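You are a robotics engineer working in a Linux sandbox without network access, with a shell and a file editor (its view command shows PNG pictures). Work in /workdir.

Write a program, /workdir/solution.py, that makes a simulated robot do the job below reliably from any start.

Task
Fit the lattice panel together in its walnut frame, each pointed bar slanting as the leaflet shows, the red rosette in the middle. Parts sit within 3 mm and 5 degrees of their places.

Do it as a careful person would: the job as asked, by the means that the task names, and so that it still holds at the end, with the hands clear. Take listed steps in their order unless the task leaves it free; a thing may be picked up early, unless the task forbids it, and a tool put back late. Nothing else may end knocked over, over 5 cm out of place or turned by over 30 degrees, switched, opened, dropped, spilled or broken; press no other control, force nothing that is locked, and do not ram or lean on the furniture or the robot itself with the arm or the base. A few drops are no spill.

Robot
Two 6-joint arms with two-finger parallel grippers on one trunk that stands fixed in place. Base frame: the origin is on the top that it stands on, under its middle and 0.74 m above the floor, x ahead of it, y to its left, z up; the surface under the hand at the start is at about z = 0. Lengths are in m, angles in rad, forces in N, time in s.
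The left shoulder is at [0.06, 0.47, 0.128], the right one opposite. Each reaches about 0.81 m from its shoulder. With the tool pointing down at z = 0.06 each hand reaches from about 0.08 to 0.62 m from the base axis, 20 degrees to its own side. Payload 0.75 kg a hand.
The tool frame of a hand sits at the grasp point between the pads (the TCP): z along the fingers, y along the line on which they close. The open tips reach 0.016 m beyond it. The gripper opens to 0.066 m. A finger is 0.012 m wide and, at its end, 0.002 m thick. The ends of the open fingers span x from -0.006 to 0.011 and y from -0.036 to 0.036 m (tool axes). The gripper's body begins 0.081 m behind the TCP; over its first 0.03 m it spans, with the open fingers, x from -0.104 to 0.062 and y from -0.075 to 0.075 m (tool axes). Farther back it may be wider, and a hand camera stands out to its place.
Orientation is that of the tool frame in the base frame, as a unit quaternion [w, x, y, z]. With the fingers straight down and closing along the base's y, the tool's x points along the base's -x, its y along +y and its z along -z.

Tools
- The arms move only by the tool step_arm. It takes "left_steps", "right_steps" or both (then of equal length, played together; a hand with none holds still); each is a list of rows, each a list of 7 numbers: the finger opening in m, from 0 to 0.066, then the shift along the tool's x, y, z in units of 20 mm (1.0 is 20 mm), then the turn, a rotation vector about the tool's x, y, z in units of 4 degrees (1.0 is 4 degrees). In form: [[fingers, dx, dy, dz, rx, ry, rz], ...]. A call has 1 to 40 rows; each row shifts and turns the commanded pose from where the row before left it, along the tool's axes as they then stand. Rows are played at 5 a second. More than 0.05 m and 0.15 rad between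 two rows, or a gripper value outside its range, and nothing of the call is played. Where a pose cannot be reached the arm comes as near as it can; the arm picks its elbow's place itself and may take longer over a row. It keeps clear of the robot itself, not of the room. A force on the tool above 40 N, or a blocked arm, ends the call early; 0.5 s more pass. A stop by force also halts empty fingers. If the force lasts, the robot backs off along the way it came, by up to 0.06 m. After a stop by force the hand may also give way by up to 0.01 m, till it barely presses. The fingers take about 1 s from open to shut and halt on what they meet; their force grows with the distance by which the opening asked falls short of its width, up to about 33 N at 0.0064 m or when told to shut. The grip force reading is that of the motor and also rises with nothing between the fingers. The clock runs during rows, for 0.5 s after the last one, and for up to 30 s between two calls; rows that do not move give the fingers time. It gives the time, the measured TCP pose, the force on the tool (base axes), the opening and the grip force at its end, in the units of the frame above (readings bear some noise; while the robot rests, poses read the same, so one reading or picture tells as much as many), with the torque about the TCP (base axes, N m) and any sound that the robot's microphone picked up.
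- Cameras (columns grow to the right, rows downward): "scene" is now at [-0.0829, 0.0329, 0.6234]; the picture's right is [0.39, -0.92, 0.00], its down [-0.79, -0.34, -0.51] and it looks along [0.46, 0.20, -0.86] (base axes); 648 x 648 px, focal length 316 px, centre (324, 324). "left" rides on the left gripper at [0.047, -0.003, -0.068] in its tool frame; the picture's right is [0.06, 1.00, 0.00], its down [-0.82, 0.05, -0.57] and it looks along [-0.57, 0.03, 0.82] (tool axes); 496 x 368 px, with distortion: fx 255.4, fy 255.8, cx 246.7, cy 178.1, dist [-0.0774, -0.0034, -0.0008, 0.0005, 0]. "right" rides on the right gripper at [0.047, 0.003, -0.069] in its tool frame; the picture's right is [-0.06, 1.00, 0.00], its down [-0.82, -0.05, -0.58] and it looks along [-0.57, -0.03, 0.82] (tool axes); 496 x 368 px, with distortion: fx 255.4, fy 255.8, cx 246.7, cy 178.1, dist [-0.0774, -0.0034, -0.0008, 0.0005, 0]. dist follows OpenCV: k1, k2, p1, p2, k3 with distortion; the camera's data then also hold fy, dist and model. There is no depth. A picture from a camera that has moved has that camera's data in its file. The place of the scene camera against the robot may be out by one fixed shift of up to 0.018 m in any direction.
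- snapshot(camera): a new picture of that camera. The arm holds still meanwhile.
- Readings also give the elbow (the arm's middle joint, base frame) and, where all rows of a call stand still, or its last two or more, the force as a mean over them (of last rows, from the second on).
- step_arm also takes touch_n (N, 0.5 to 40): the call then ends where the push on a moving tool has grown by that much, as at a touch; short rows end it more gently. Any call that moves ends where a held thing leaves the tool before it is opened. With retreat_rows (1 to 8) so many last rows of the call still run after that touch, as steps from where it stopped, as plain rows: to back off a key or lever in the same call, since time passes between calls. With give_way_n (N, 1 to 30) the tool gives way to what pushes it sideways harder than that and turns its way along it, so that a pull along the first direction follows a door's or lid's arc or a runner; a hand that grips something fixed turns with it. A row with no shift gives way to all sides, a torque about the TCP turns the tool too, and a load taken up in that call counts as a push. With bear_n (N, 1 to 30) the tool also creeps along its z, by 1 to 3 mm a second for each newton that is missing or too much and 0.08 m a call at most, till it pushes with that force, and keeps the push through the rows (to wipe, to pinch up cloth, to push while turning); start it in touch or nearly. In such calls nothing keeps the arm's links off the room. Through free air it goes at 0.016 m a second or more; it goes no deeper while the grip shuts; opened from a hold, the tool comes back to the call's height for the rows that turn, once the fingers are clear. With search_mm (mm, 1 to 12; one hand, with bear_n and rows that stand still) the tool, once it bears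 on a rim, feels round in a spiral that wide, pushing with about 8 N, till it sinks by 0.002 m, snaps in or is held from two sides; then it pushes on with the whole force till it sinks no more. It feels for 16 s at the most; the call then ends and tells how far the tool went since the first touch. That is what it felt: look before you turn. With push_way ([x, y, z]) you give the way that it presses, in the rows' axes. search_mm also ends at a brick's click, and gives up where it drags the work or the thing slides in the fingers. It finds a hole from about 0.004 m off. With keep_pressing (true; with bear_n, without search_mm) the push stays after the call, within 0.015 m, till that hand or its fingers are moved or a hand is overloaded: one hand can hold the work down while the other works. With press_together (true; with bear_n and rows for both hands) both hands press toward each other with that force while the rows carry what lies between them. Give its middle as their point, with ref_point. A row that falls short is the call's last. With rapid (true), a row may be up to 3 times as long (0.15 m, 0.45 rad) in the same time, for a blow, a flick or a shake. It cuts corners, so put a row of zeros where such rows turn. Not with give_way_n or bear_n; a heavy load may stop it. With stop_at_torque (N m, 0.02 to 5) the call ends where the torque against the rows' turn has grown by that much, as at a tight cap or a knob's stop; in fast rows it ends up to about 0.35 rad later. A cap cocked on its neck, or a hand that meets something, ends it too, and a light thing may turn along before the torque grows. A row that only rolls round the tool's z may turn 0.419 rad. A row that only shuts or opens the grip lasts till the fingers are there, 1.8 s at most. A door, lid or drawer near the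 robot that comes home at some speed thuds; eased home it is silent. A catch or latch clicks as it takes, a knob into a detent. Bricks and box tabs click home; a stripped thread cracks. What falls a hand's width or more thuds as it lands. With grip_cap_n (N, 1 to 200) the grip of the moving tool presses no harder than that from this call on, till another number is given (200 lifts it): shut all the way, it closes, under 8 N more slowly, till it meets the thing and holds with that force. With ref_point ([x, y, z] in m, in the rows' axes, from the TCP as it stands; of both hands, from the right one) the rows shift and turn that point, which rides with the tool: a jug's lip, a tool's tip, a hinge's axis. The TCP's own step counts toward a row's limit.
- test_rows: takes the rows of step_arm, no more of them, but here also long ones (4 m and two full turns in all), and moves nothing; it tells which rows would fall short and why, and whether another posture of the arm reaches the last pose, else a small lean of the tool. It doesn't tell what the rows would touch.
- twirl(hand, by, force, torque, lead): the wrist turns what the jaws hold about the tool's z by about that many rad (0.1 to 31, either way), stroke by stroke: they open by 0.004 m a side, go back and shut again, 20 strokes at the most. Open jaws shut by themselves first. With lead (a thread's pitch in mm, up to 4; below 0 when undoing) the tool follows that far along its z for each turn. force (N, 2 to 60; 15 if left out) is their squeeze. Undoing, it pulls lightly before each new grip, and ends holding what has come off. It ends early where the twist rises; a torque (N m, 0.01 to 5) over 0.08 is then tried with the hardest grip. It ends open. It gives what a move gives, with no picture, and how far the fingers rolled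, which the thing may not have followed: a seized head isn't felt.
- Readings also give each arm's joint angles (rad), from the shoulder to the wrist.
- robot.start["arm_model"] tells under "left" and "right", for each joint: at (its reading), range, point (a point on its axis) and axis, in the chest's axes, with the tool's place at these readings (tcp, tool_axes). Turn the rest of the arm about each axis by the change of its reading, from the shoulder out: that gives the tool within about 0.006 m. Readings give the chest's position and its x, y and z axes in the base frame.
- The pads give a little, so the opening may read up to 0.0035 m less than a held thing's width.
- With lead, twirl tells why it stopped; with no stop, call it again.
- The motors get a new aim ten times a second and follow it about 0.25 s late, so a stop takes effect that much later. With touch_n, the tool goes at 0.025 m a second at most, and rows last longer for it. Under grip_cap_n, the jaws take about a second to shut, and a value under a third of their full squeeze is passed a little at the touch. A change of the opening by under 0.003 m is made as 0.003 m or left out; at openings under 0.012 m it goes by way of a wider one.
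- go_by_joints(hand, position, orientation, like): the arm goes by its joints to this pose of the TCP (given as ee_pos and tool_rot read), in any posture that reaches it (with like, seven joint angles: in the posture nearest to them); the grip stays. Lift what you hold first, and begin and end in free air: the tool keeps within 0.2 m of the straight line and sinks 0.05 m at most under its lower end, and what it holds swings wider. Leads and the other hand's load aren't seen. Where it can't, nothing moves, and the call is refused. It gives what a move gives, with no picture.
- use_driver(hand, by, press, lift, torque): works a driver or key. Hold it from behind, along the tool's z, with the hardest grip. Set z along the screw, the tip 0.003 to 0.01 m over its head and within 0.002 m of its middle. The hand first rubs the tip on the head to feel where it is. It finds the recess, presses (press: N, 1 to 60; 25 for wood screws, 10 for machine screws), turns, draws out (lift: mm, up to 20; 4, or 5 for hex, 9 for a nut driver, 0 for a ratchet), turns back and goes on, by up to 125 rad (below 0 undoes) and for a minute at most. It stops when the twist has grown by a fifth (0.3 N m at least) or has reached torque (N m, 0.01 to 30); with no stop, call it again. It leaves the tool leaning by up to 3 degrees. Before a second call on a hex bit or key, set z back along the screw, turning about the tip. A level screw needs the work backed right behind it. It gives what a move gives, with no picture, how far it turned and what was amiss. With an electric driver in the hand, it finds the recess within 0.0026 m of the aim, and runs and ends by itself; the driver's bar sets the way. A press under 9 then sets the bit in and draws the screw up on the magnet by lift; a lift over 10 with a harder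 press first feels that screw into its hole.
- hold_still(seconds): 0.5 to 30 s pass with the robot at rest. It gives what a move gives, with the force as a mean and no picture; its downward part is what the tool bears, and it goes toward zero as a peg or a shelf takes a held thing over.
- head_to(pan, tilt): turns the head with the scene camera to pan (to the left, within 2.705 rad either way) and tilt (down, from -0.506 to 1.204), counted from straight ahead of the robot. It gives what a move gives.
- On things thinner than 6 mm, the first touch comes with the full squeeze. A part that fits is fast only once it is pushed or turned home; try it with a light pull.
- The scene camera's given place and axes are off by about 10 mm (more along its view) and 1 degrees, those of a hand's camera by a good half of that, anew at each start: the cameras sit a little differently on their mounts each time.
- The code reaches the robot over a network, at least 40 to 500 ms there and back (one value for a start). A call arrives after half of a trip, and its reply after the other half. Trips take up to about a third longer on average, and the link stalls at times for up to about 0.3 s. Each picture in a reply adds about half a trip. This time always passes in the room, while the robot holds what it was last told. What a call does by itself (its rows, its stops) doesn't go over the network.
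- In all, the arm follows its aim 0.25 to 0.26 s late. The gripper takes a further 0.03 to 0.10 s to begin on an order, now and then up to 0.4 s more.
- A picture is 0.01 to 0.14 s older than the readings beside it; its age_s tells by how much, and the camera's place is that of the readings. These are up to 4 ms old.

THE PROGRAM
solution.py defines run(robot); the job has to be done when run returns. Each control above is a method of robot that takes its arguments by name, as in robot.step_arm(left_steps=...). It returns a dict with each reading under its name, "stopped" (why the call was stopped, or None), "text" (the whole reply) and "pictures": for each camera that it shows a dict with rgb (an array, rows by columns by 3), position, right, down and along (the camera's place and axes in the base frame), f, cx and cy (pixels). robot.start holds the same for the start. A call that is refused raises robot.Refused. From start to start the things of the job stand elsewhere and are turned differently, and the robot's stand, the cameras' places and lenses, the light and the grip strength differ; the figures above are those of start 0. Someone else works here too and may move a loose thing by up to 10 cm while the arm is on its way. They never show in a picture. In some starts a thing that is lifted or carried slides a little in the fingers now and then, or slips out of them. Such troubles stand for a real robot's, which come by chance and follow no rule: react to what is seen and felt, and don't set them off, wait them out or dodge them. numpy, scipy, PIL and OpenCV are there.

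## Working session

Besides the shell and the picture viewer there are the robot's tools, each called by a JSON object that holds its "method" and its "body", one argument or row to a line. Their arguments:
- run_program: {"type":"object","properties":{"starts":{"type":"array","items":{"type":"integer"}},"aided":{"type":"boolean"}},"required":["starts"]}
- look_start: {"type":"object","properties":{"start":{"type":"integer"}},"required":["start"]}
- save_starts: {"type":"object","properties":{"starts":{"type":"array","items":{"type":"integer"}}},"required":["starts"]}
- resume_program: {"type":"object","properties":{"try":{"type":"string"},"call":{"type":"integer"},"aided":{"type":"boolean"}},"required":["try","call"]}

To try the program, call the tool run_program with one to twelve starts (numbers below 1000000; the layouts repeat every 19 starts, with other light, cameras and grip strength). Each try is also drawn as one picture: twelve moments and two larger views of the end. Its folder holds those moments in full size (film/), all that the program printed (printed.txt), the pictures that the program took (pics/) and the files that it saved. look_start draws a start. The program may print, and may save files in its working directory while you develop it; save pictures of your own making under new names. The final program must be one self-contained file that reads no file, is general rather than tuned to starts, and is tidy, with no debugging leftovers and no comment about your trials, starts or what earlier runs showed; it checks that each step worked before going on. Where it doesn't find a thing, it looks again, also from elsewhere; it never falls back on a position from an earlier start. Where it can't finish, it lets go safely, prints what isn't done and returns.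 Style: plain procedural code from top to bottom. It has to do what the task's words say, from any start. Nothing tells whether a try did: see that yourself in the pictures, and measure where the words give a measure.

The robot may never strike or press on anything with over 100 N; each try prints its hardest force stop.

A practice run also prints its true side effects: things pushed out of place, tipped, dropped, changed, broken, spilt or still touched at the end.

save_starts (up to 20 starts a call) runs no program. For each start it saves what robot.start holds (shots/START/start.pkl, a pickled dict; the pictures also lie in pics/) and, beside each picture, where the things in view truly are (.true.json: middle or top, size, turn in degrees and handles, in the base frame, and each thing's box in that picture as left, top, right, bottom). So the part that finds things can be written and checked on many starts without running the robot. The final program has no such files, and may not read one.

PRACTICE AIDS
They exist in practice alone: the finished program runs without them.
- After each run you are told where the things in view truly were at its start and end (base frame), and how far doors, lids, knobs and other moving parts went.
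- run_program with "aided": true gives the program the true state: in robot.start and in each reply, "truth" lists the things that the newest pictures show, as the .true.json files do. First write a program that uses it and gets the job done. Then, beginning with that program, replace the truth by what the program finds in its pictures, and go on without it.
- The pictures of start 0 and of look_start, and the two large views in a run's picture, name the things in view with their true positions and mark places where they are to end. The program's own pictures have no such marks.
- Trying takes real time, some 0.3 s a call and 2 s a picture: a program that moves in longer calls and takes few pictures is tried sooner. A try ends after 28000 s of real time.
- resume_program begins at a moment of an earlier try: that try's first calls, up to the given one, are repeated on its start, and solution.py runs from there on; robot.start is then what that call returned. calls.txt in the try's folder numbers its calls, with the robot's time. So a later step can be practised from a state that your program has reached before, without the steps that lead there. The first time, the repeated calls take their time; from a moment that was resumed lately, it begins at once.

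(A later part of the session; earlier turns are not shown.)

```bash
cd /workdir && ls -la . src runs v | head -120 && cat src/vis0.py
```

```text
.:
total 58668
drwxr-xr-x  8 agent agent     4096 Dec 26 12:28 .
drwxr-xr-x 22 root  root      4096 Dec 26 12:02 ..
-rw-r--r--  1 agent agent      852 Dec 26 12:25 dbg.py
-rw-r--r--  1 agent agent     1079 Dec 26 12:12 e1.py
-rw-r--r--  1 agent agent     1259 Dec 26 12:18 e2.py
-rw-r--r--  1 agent agent     1585 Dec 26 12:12 explib.py
-rw-r--r--  1 agent agent 59980886 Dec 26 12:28 fits.pkl
-rw-r--r--  1 agent agent     1441 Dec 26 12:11 kin.py
-rw-r--r--  1 agent agent      525 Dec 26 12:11 mont.py
drwxr-xr-x  2 agent agent     4096 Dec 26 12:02 pics
drwxr-xr-x  9 agent agent     4096 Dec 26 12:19 runs
drwxr-xr-x 21 agent agent     4096 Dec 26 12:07 shots
-rw-r--r--  1 agent agent     4285 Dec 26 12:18 solution.py
drwxr-xr-x  2 agent agent     4096 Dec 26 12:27 src
drwxr-xr-x  3 agent agent     4096 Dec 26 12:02 start0
-rw-r--r--  1 agent agent    13043 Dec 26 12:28 t1.out
-rw-r--r--  1 agent agent     1108 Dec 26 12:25 t1.py
-rw-r--r--  1 agent agent     1821 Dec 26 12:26 t2.py
-rw-r--r--  1 agent agent     1578 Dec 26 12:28 t3.py
drwxr-xr-x  2 agent agent     4096 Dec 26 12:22 v

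runs:
total 36
drwxr-xr-x 9 agent agent 4096 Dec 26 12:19 .
drwxr-xr-x 8 agent agent 4096 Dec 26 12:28 ..
drwxr-xr-x 3 agent agent 4096 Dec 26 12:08 002_start3
drwxr-xr-x 4 agent agent 4096 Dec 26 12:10 003_start3
drwxr-xr-x 4 agent agent 4096 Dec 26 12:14 004_start22
drwxr-xr-x 4 agent agent 4096 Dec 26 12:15 004_start3
drwxr-xr-x 4 agent agent 4096 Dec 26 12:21 005_start0
drwxr-xr-x 4 agent agent 4096 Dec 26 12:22 005_start11
drwxr-xr-x 4 agent agent 4096 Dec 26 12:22 005_start12

src:
total 24
drwxr-xr-x 2 agent agent  4096 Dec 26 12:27 .
drwxr-xr-x 8 agent agent  4096 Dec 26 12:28 ..
-rw-r--r-- 1 agent agent 14575 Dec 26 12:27 vis0.py

v:
total 23232
drwxr-xr-x 2 agent agent    4096 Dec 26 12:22 .
drwxr-xr-x 8 agent agent    4096 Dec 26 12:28 ..
-rw-r--r-- 1 agent agent 4021486 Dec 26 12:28 a.png
-rw-r--r-- 1 agent agent 4732725 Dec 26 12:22 b.png
-rw-r--r-- 1 agent agent 2828557 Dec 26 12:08 leaf.png
-rw-r--r-- 1 agent agent 3299033 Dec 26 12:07 m0.png
-rw-r--r-- 1 agent agent 3404463 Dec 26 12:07 m12.png
-rw-r--r-- 1 agent agent  554693 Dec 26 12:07 m18.png
-rw-r--r-- 1 agent agent 3436132 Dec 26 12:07 m6.png
-rw-r--r-- 1 agent agent 1487535 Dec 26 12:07 z0.png
import cv2
import numpy as np
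from scipy.spatial.transform import Rotation

MAT, FELT, WALNUT, MAPLE, OAK, RED, BLACK, WHITE = range(8)
# per material: mean and spread of ln(R/G), ln(B/G) and ln(brightness / the mat's brightness)
COLOURS = np.array([
    [-0.14, -0.125, -0.15, 0.045, 0.045, 0.40],
    [-0.13, 0.19, -0.55, 0.06, 0.08, 0.35],
    [0.25, -0.15, -0.55, 0.075, 0.07, 0.55],
    [0.04, -0.17, 0.30, 0.05, 0.065, 0.30],
    [0.18, -0.46, -0.05, 0.07, 0.11, 0.42],
    [0.85, -0.25, -0.45, 0.28, 0.16, 0.50],
    [-0.02, -0.02, -1.30, 0.05, 0.06, 0.45],
    [-0.02, 0.00, 0.25, 0.04, 0.045, 0.35]])


def turn(v):
    return Rotation.from_rotvec(v).as_matrix()


def turn_of(R):
    return Rotation.from_matrix(R).as_rotvec()


def placed(p, R=None):
    T = np.eye(4)
    T[:3, 3] = p
    if R is not None:
        T[:3, :3] = R
    return T


def flat(x, y, z, yaw):
    return placed([x, y, z], turn([0, 0, yaw]))


def inv(T):
    return placed(-T[:3, :3].T @ T[:3, 3], T[:3, :3].T)


def apply(T, P):
    return np.asarray(P, float) @ T[:3, :3].T + T[:3, 3]


def twist(d):
    return placed(d[:3], turn(d[3:]))


def twist_of(T):
    return np.r_[T[:3, 3], turn_of(T[:3, :3])]


def prism(outline, z0, z1, material):
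    """A convex upright prism as planes (normal, offset); the outline runs anticlockwise."""
    a = np.array(outline, float)
    d = np.roll(a, -1, 0) - a
    n = np.c_[d[:, 1], -d[:, 0]] / np.linalg.norm(d, axis=1)[:, None]
    planes = np.c_[n, np.zeros(len(a)), (n * a).sum(1)]
    return np.vstack([planes, [0, 0, 1, z1], [0, 0, -1, -z0]]), material


def box(x0, x1, y0, y1, z0, z1, material):
    return prism([(x0, y0), (x1, y0), (x1, y1), (x0, y1)], z0, z1, material)


def rim(outline, z, closed=True):
    pts = [(x, y, z) for x, y in outline]
    return list(zip(pts, pts[1:] + pts[:1] if closed else pts[1:]))


def posts(outline, z0, z1):
    return [((x, y, z0), (x, y, z1)) for x, y in outline]


def shape(solids, edges, spacing=0.002):
    """A model to track: its solids and points spread along its edges."""
    points, tangents, ids = [], [], []
    for k, (a, b) in enumerate(edges):
        a, b = np.array(a, float), np.array(b, float)
        length = np.linalg.norm(b - a)
        n = max(2, round(length / spacing)) if length > 0.003 else 1
        points.append(a + (b - a) * ((np.arange(n) + 0.5) / n)[:, None])
        tangents.append(np.tile((b - a) / n, (n, 1)))
        ids += [k] * n
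    return dict(solids=solids, points=np.vstack(points), tangents=np.vstack(tangents), ids=np.array(ids), edges=edges)


def frame_shape(OUT=0.1077, IN=0.09215, POCKET=0.0971, SLOT=0.0045, PITCH=0.032, TOP=0.022, FLOOR=0.0063):
    solids, edges = [box(-IN, IN, -IN, IN, 0, FLOOR, FELT)], []
    line = [(IN, -IN)]
    for c in (-PITCH, PITCH):
        line += [(IN, c - SLOT), (POCKET, c - SLOT), (POCKET, c + SLOT), (IN, c + SLOT)]
    line.append((IN, IN))
    for k in range(4):
        Q = turn([0, 0, k * np.pi / 2])
        side = [box(POCKET, OUT, -OUT, OUT, 0, TOP, WALNUT), box(IN, POCKET, -IN, IN, 0, FLOOR, FELT)]
        for a, b in ((-POCKET, -PITCH - SLOT), (-PITCH + SLOT, PITCH - SLOT), (PITCH + SLOT, POCKET)):
            side.append(box(IN, POCKET, a, b, 0, TOP, WALNUT))
        solids += [(np.c_[p[:, :3] @ Q.T, p[:, 3]], m) for p, m in side]
        outer = [(OUT, -OUT), (OUT, OUT)]
        lines = rim(line, TOP, False) + rim(line, FLOOR, False) + posts(line[1:-1], FLOOR, TOP)
        lines += rim(outer, TOP, False) + posts(outer[:1], 0, TOP)
        edges += [(Q @ a, Q @ b) for a, b in lines]
    return shape(solids, edges)


def strip_shape(notch_up, L=0.0965, W=0.004, H=0.009, PITCH=0.032, NOTCH=0.005):
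    s = 1 if notch_up else -1
    solids = [box(-L, L, -W, W, *sorted((0, -s * H)), MAPLE)]
    profile = [(-L, -s * H), (-L, s * H)]
    for a, b in ((-L, -PITCH - NOTCH), (-PITCH + NOTCH, PITCH - NOTCH), (PITCH + NOTCH, L)):
        solids.append(box(a, b, -W, W, *sorted((0, s * H)), MAPLE))
    for c in (-PITCH, PITCH):
        profile += [(c - NOTCH, s * H), (c - NOTCH, 0), (c + NOTCH, 0), (c + NOTCH, s * H)]
    profile += [(L, s * H), (L, -s * H)]
    edges = [((x, -W, z), (x, W, z)) for x, z in profile if abs(x) == L]
    for y in (-W, W):
        pts = [(x, y, z) for x, z in profile]
        edges += list(zip(pts, pts[1:] + pts[:1]))
    return shape(solids, edges)


def bar_shape(L=0.039, W=0.004, H=0.009, TIP=0.004):
    outline = [(-L, 0), (TIP - L, -W), (L - TIP, -W), (L, 0), (L - TIP, W), (TIP - L, W)]
    return shape([prism(outline, -H, H, OAK)], rim(outline, H) + rim(outline, -H) + posts(outline, -H, H), 0.0015)


def rosette_shape(R=0.0275, H=0.013):
    ring = [(R * np.cos(a), R * np.sin(a)) for a in np.arange(48) * np.pi / 24]
    return shape([prism(ring, -H, H, RED)], rim(ring, H) + rim(ring, -H))


def colour_features(rgb):
    ln = np.log(rgb + 8)
    return np.stack([ln[..., 0] - ln[..., 1], ln[..., 2] - ln[..., 1], np.log(rgb.mean(-1) + 8)], -1)


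def mat_colour(features):
    """The colour features of the green mat in a picture, or None if it shows too little of it."""
    F = features[::2, ::2].reshape(-1, 3)
    F = F[(F[:, 0] < -0.03) & (F[:, 1] < 0.0) & (F[:, 0] + F[:, 1] < -0.14) & (F[:, 2] > 4.0)]
    if len(F) < 1500:
        return None
    return np.r_[np.median(F[:, :2], 0), np.percentile(F[:, 2], 70)]


def make_view(pic, mat=None):
    """A picture freed of distortion, with the likelihood of each material at each pixel."""
    rgb = pic['rgb'].astype(np.float32)
    f, cx, cy = pic['f'], pic['cx'] - 0.5, pic['cy'] - 0.5
    valid = np.ones(rgb.shape[:2], np.uint8)
    if 'dist' in pic:
        K = np.array([[f, 0, cx], [0, pic['fy'], cy], [0, 0, 1]])
        cx, cy, size = cx + 35, cy + 25, (rgb.shape[1] + 70, rgb.shape[0] + 50)
        maps = cv2.initUndistortRectifyMap(K, np.array(pic['dist'], float), None,
                                           np.array([[f, 0, cx], [0, f, cy], [0, 0, 1]]), size, cv2.CV_32FC1)
        rgb = np.clip(cv2.remap(rgb, *maps, cv2.INTER_CUBIC), 0, 255)
        valid = cv2.erode(cv2.remap(valid, *maps, cv2.INTER_NEAREST), np.ones((5, 5), np.uint8))
    features = colour_features(cv2.GaussianBlur(rgb, (0, 0), 0.9))
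    seen = mat_colour(features)
    mat = seen if seen is not None else mat if mat is not None else np.r_[COLOURS[MAT, :2], 5.0]
    F = (features - (mat - [*COLOURS[MAT, :2], 0])).astype(np.float32)
    grain = (2.0 / np.exp(features[..., 2]))[..., None] ** 2 * np.float32([1, 1, 0])
    score = []
    for c in COLOURS.astype(np.float32):
        var = c[3:] ** 2 + grain
        score.append(-3.5 * np.log1p(((F - c[:3]) ** 2 / var).sum(-1) / 4) - 0.5 * np.log(var[..., 0] * var[..., 1] * var[..., 2]))
    score = np.exp(np.stack(score, -1))
    likely = score / score.sum(-1, keepdims=True) * valid[..., None]
    axes = Rotation.from_matrix(np.array([pic['right'], pic['down'], pic['along']]).T).as_matrix()
    return dict(rgb=rgb, likely=likely.astype(np.float32), valid=valid, f=f, c=np.array([cx, cy]), mat=mat,
                T=placed(pic['position'], axes))


def pixels(view, P):
    X = apply(inv(view['T']), P)
    return X[..., :2] / np.maximum(X[..., 2:], 1e-3) * view['f'] + view['c']


def rays(view, uv):
    d = np.concatenate([(uv - view['c']) / view['f'], np.ones(uv.shape[:-1] + (1,))], -1) @ view['T'][:3, :3].T
    return d / np.linalg.norm(d, axis=-1, keepdims=True)


def on_plane(view, uv, z):
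    d = rays(view, np.asarray(uv, float))
    return view['T'][:3, 3] + d * ((z - view['T'][2, 3]) / np.minimum(d[..., 2], -1e-3))[..., None]


def sample(image, uv):
    uv = uv.astype(np.float32)
    flat_uv = uv.reshape(-1, uv.shape[-2], 2)
    parts = [cv2.remap(np.ascontiguousarray(image[..., k:k + 4]), flat_uv, None, cv2.INTER_LINEAR) for k in range(0, image.shape[2], 4)]
    return np.concatenate([p.reshape(uv.shape[:-1] + (-1,)) for p in parts], -1)


def cast(bodies, origin, dirs):
    """Distance, material and surface normal of what each ray meets first; the mat if nothing else."""
    dist = np.full(len(dirs), 9.0)
    material = np.full(len(dirs), MAT)
    normal = np.tile([0, 0, 1.0], (len(dirs), 1))
    for body in bodies:
        R = body['T'][:3, :3]
        o, d = (origin - body['T'][:3, 3]) @ R, dirs @ R
        radius = np.linalg.norm(body['shape']['points'], axis=1).max() + 0.003
        near = np.flatnonzero(o @ o - (d @ o) ** 2 < radius ** 2)
        d = d[near].T
        for planes, m in body['shape']['solids']:
            slope = planes[:, :3] @ d
            t = (planes[:, 3] - planes[:, :3] @ o)[:, None] / np.where(slope == 0, 1e-12, slope)
            entering = np.where(slope < 0, t, -9)
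            t0 = entering.max(0, initial=-9)
            hit = (t0 > 0) & (t0 < np.where(slope < 0, 9, t).min(0, initial=9)) & (t0 < dist[near] - 1e-6)
            k = near[hit]
            dist[k], material[k] = t0[hit], m
            normal[k] = planes[entering[:, hit].argmax(0), :3] @ R.T
    return dist, material, normal


def visible_edges(view, bodies):
    """The models' edge points that the view should show, with the materials on their two sides."""
    tracked = [k for k, b in enumerate(bodies) if b.get('sigma') is not None]
    owner = np.concatenate([np.full(len(bodies[k]['shape']['points']), k) for k in tracked])
    local = np.vstack([bodies[k]['shape']['points'] for k in tracked])
    ids = np.concatenate([bodies[k]['shape']['ids'] for k in tracked])
    P = np.vstack([apply(bodies[k]['T'], bodies[k]['shape']['points']) for k in tracked])
    step = np.vstack([bodies[k]['shape']['tangents'] @ bodies[k]['T'][:3, :3].T for k in tracked])
    uv = pixels(view, P)
    along = pixels(view, P + step) - uv
    span = np.linalg.norm(along, axis=1)
    h, w = view['valid'].shape
    origin = view['T'][:3, 3]
    ok = (uv > 3).all(1) & (uv < [w - 4, h - 4]).all(1) & ((P - origin) @ view['T'][:3, 2] > 0.02) & (span > 0.3)
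    k = np.flatnonzero(ok)
    k = k[cast(bodies, origin, rays(view, uv[k]))[0] > np.linalg.norm(P[k] - origin, axis=1) - 4e-4]
    n = np.c_[-along[k, 1], along[k, 0]] / span[k, None]
    probes = uv[k, None] + n[:, None] * np.array([-3, -0.4, 0.4, 3])[:, None]
    _, material, normal = cast(bodies, origin, rays(view, probes).reshape(-1, 3))
    material, up = material.reshape(-1, 4), normal[:, 2].reshape(-1, 4) > 0.7
    plain = (material[:, 0] == material[:, 1]) & (material[:, 2] == material[:, 3])
    sharp = (up[:, 0] == up[:, 1]) & (up[:, 2] == up[:, 3])
    good = plain & ((material[:, 1] != material[:, 2]) | (sharp & (up[:, 1] != up[:, 2])))
    weight = np.minimum(span[k] / 4, 1) * np.where(sharp, 1, 0.15)
    k = k[good]
    return dict(owner=owner[k], local=local[k], uv=uv[k], n=n[good], a=material[good, 1], b=material[good, 2],
                rising=np.where(up[good, 2], 1, -1), weight=weight[good], ids=ids[k], index=k)


def find_edges(view, e, reach):
    """For each expected edge point, the offset in pixels to the real edge and whether there is one."""
    s = np.arange(-reach - 4, reach + 4.1, 0.5)
    uv = e['uv'][:, None] + e['n'][:, None] * s[:, None]
    side = np.c_[e['n'][:, 1], -e['n'][:, 0]][:, None]
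    rgb = (sample(view['rgb'], uv - side) + sample(view['rgb'], uv) + sample(view['rgb'], uv + side)) / 3
    likely = sample(view['likely'], uv)
    rows = np.arange(len(uv))
    pa, pb = likely[rows, :, e['a']], likely[rows, :, e['b']]
    match = np.sqrt((pa[:, :-16] + pa[:, 3:-13]) * (pb[:, 16:] + pb[:, 13:-3])) / 2
    change = (rgb[:, 10:-6] - rgb[:, 6:-10]) / np.sqrt(rgb[:, 8:-8].mean(-1, keepdims=True) + 20)
    same = e['a'] == e['b']
    strength = np.where(same[:, None], change.sum(-1) * e['rising'][:, None] / 1.7, np.linalg.norm(change, axis=-1))
    score = match * np.minimum(strength, 1 + 0.2 * strength) * (1 - 0.35 * (s[8:-8] / reach) ** 2)
    best = score.argmax(1)
    found = (match[rows, best] > 0.4) & (strength[rows, best] > np.where(same, 1.2, 0.9)) & (best > 0) & (best < score.shape[1] - 1)
    window = rgb[rows[:, None], best[:, None] + np.arange(2, 15)]
    towards = window[:, -3:].mean(1) - window[:, :3].mean(1)
    slope = np.maximum((np.diff(window, axis=1) * towards[:, None]).sum(-1), 0) ** 2 + 1e-9
    offset = s[8:-8][best] + (slope * np.arange(-2.75, 2.8, 0.5)).sum(1) / slope.sum(1)
    return offset, found


def fit(view, bodies, camera_sigma, reaches=(12, 6, 3, 2)):
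    """Moves the camera and the bodies, each within its sigma, until the models' edges lie on the picture's."""
    sigma = np.concatenate([camera_sigma] + [np.zeros(6) if b.get('sigma') is None else b['sigma'] for b in bodies])
    x = np.zeros(len(sigma))
    free = sigma > 0
    for reach in reaches:
        e = visible_edges(view, bodies)
        if len(e['uv']) == 0:
            break
        offset, found = find_edges(view, e, reach)
        target = e['uv'] + e['n'] * offset[:, None]
        carried = np.array([b.get('held', False) for b in bodies])[e['owner']]
        noise = 0.35 + 0.1 * reach
        for tolerance in (reach, reach * 0.6, reach * 0.35, reach * 0.25):
            Ts = (inv(view['T']) @ np.array([b['T'] for b in bodies]))[e['owner']]
            X = np.einsum('nij,nj->ni', Ts[:, :3, :3], e['local']) + Ts[:, :3, 3]
            error = ((target - X[:, :2] / X[:, 2:] * view['f'] - view['c']) * e['n']).sum(1)
            g = view['f'] / X[:, 2:] * np.c_[e['n'], -(e['n'] * X[:, :2]).sum(1) / X[:, 2]]
            gb = np.einsum('ni,nij->nj', g, Ts[:, :3, :3])
            J = np.zeros((len(X), len(sigma)))
            J[:, :6] = -np.c_[g, np.cross(X, g)] * ~carried[:, None]
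            J[np.arange(len(X))[:, None], 6 + 6 * e['owner'][:, None] + np.arange(6)] = np.c_[gb, np.cross(e['local'], gb)]
            J = J[:, free] * sigma[free]
            weight = found * e['weight'] / (1 + (error / tolerance) ** 2) ** 2 / noise ** 2
            H = J.T @ (J * weight[:, None]) + np.eye(free.sum())
            d = np.zeros(len(sigma))
            d[free] = np.linalg.solve(H, J.T @ (weight * error) - x[free] / sigma[free]) * sigma[free]
            x += d
            moved = view['T'] @ twist(d[:6]) @ inv(view['T'])
            view['T'] = view['T'] @ twist(d[:6])
            for k, b in enumerate(bodies):
                b['T'] = (moved @ b['T'] if b.get('held') else b['T']) @ twist(d[6 + 6 * k:12 + 6 * k])
        e.update(error=error, found=found, good=found & (np.abs(error) < 1.0))
    cov = np.zeros((len(sigma), len(sigma)))
    cov[np.ix_(free, free)] = np.linalg.inv(H) * np.outer(sigma[free], sigma[free])
    e['cov'] = cov
    return e
```

```bash
cd /workdir && cat kin.py explib.py e2.py t3.py dbg.py
```

```text
import numpy as np
from scipy.spatial.transform import Rotation as Rot
J6=[0,1,3,4,5,6]
def rv(v):
    v=np.asarray(v,float);a=np.linalg.norm(v)
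    if a<1e-12: return np.eye(3)
    k=v/a;K=np.array([[0,-k[2],k[1]],[k[2],0,-k[0]],[-k[1],k[0],0]])
    return np.eye(3)+np.sin(a)*K+(1-np.cos(a))*K@K
def vr(R): return Rot.from_matrix(R).as_rotvec()
def model(start,h):
    m=start['arm_model'][h]
    c=np.array([0,0,0.128])
    ax=np.array(m['axis'])[J6];ax/=np.linalg.norm(ax,axis=1)[:,None]
    return dict(at=np.array(m['at'])[J6],pt=np.array(m['point'])[J6]+c,ax=ax,p=np.array(m['tcp'])+c,R=Rot.from_matrix(np.array(m['tool_axes']).T).as_matrix(),rng=np.array(m['range'])[J6])
def fk(m,q):
    R=np.eye(3);t=np.zeros(3);A=[];P=[]
    for j in range(6):
        a=R@m['ax'][j];p=R@m['pt'][j]+t
        A.append(a);P.append(p)
        S=rv(a*(q[j]-m['at'][j]))
        R=S@R;t=S@(t-p)+p
    p=R@m['p']+t
    J=np.array([np.r_[np.cross(a,p-o),a] for a,o in zip(A,P)]).T
    return p,R@m['R'],J
def ik(m,p,R,q):
    q=np.array(q,float)
    for i in range(30):
        p0,R0,J=fk(m,q)
        e=np.r_[p-p0,vr(R@R0.T)]
        if np.abs(e).max()<1e-7:break
        d=np.linalg.solve(J.T@J+1e-6*np.eye(6),J.T@e)
        q+=d*min(1,0.4/np.abs(d).max())
    return q
def pose(r,h):
    q=r[h+'_tool_rot']; return np.array(r[h+'_ee_pos']),Rot.from_quat([q[1],q[2],q[3],q[0]]).as_matrix()
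def down(yaw):
    return rv([0,0,yaw])@np.diag([-1.,1,-1])
import pickle,time
np.set_printoptions(precision=1,suppress=True,linewidth=170)
LOG=[]
class Arm:
    def __init__(s,robot,h):
        s.robot=robot;s.h=h;s.m=model(robot.start,h) if 'arm_model' in robot.start else None
        s.p,s.R=pose(robot.start,h);s.q=np.array(robot.start[h+'_joint angles'])[J6];s.qc=ik(s.m,s.p,s.R,s.q);s.g=0.066;s.r=robot.start
    def play(s,poses,g=None,**kw):
        if g is not None:s.g=g
        rows=[]
        for p,R in poses:
            rows.append([float(x) for x in [s.g,*(s.R.T@(p-s.p)/0.02),*(vr(s.R.T@R)/np.radians(4))]])
            s.p,s.R=np.array(p),R
            s.qc=ik(s.m,s.p,s.R,s.qc)
        r=s.robot.step_arm(**{s.h+'_steps':rows},**kw)
        s.r=r
        s.q=np.array(r[s.h+'_joint angles'])[J6]
        LOG.append(dict(kind='move',h=s.h,qc=s.qc.copy(),q=s.q.copy(),r=r,pc=s.p,Rc=s.R))
        if r['stopped']:print('STOP',r['stopped'])
        return r
    def line(s,p1,R1,g=None,step=0.03,turn=0.12,**kw):
        p1=np.array(p1,float);v=vr(s.R.T@R1)
        n=max(1,int(np.ceil(max(np.linalg.norm(p1-s.p)/step,np.linalg.norm(v)/turn))))
        return s.play([(s.p+(p1-s.p)*k/n,s.R@rv(v*k/n)) for k in range(1,n+1)],g,**kw)
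    def joints(s,qs,g=None,**kw):
        return s.play([fk(s.m,q)[:2] for q in qs],g,**kw)
    def snap(s,c=None):
        r=s.robot.snapshot(camera=c or s.h)
        LOG.append(dict(kind='snap',h=s.h,cam=c or s.h,q=s.q.copy(),pic=r['pictures'][c or s.h],r=s.r,truth=r.get('truth')))
        return r['pictures'][c or s.h]
def dump(robot):
    pickle.dump((robot.start,LOG),open('log.pkl','wb'))
def run(robot):
    a=Arm(robot,'left')
    T={}
    for t in robot.start['truth']:T.setdefault(t['name'],[]).append(t)
    f=T['walnut lattice frame'][0];c=np.array(f['centre'])*[1,1,0]
    a.snap()
    a.line(c+[-0.08,0.02,0.14],down(0))
    for yaw in [0,-0.8,-1.57,-2.4,-3.14,-3.9]:
        d=np.array([np.cos(yaw),np.sin(yaw),0])
        for back,z in [(0.1,0.13),(0.07,0.06)]:
            a.line(c-d*back+[0,0,z],down(yaw),g=0.012 if z<0.1 else 0.066);a.snap()
    for yaw in [-2.4,-0.8,0.8,1.57]:
        d=np.array([np.cos(yaw),np.sin(yaw),0])
        a.line(c-d*0.1+[0,0,0.13],down(yaw),g=0.066);a.snap()
    a.line(c+[-0.07,0.03,0.06],down(0),g=0.012);a.snap()
    q0=a.qc.copy()
    d=np.array([1.5,4,3,3,3,3])*1e-3
    for k in list(range(1,8))+list(range(6,-7,-1)):
        a.joints([q0+d*k]);a.snap()
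    a.line(c+[-0.07,0.03,0.10],down(0),g=0.066)
    for s in T['notched maple strip'][:2]+T['pointed oak bar'][:2]+T['red rosette']:
        p=np.array(s['centre'])*[1,1,0]
        if np.linalg.norm(p[:2]-[0.06,0.47])>0.58: continue
        y=(np.radians(s['yaw'])+np.pi/2)%np.pi-np.pi/2
        a.line(p+[-0.02,0,0.09],down(y));a.snap()
        a.line(p+[0,0.03,0.05],down(y-1.3));a.snap()
        a.line(p+[0,0,0.09],down(y))
    dump(robot)
import sys,pickle,time;sys.path.insert(0,'src')
from vis0 import *
from kin import *
from scipy.optimize import least_squares
np.set_printoptions(precision=2,suppress=True,linewidth=170)
OUT=pickle.load(open('fits.pkl','rb'))
for s in [0,11,12]:
    st,L=pickle.load(open(f'runs/005_start{s}/log.pkl','rb'))
    m=model(st,'left')
    D=[]
    for T,T0,TF,l in OUT[s]:
        p,R=pose(l['r'],'left');M=inv(placed(p,R))@T0
        D.append((l['q'],M,T,placed(p,R),T0))
    M=D[0][1];print('mount',M[:3,3]*1e3,np.degrees(turn_of(M[:3,:3])), np.std([twist_of(inv(M)@d[1]) for d in D],0)*1e3)
    def res(x,idx):
        r=[]
        for i in idx:
            q,_,T,Tr,T0=D[i]
            p0,R0,J=fk(m,q)
            tau=J[2]
            p,R,_=fk(m,q+x[:6]+x[18:24]*tau)
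            P=twist(x[12:18])@placed(p,R)@inv(placed(p0,R0))@T0@inv(M)@twist(x[6:12])@M
            r.append(np.r_[(P[:3,3]-T[:3,3])*1e3,np.degrees(turn_of(P[:3,:3]@T[:3,:3].T))])
        return np.array(r)
    for name,sg in [('offs',np.r_[[0.03]*5,0.06,[0.004]*3,[0.01]*3,[0.001]*3,1e-4,1e-4,0.005,[1e-6]*6]),('flex',np.r_[[0.03]*5,0.06,[0.004]*3,[0.01]*3,[0.001]*3,1e-4,1e-4,0.005,[0.05]*6]),('base',np.r_[[0.03]*5,0.06,[0.004]*3,[0.01]*3,[0.01]*3,.02,.02,0.005,[0.05]*6])]:
        idx=range(17)
        o=least_squares(lambda z:np.r_[(res(z*sg,idx)/[.4,.4,.4,.15,.15,.1]).ravel(),z],np.zeros(24))
        x=o.x*sg
        print(s,name,'dq',np.degrees(x[:6]),'mount',x[6:9]*1e3,np.degrees(x[9:12]),'base',x[12:15]*1e3,np.degrees(x[15:18]),'flex',x[18:],'rms',res(x,idx).std(0))
    print(res(x,range(36)))
import cv2,numpy as np
PAL=np.array([[40,140,60],[40,60,200],[130,70,40],[255,240,180],[240,160,20],[255,0,0],[0,0,0],[255,255,255]],np.float32)
def draw(view,e=None,s=2,cls=False):
    im=(view['likely']@PAL if cls else view['rgb']).astype(np.uint8)
    im=cv2.resize(im,None,fx=s,fy=s,interpolation=cv2.INTER_CUBIC)
    if e is not None and len(e['uv']):
        for uv,f,g in zip(e['uv'],e['found'],e['good']):
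            cv2.circle(im,tuple(int(round(v)) for v in (uv+0.5)*s-0.5),1,(0,255,0) if g else (255,0,0) if f else (255,0,255),-1)
    return im
def sheet(ims,cols,path='v/a.png'):
    h=max(i.shape[0] for i in ims);w=max(i.shape[1] for i in ims)
    W=np.zeros((h*((len(ims)+cols-1)//cols),w*cols,3),np.uint8)
    for k,i in enumerate(ims):W[k//cols*h:k//cols*h+i.shape[0],k%cols*w:k%cols*w+i.shape[1]]=i
    cv2.imwrite(path,W[...,::-1])
```

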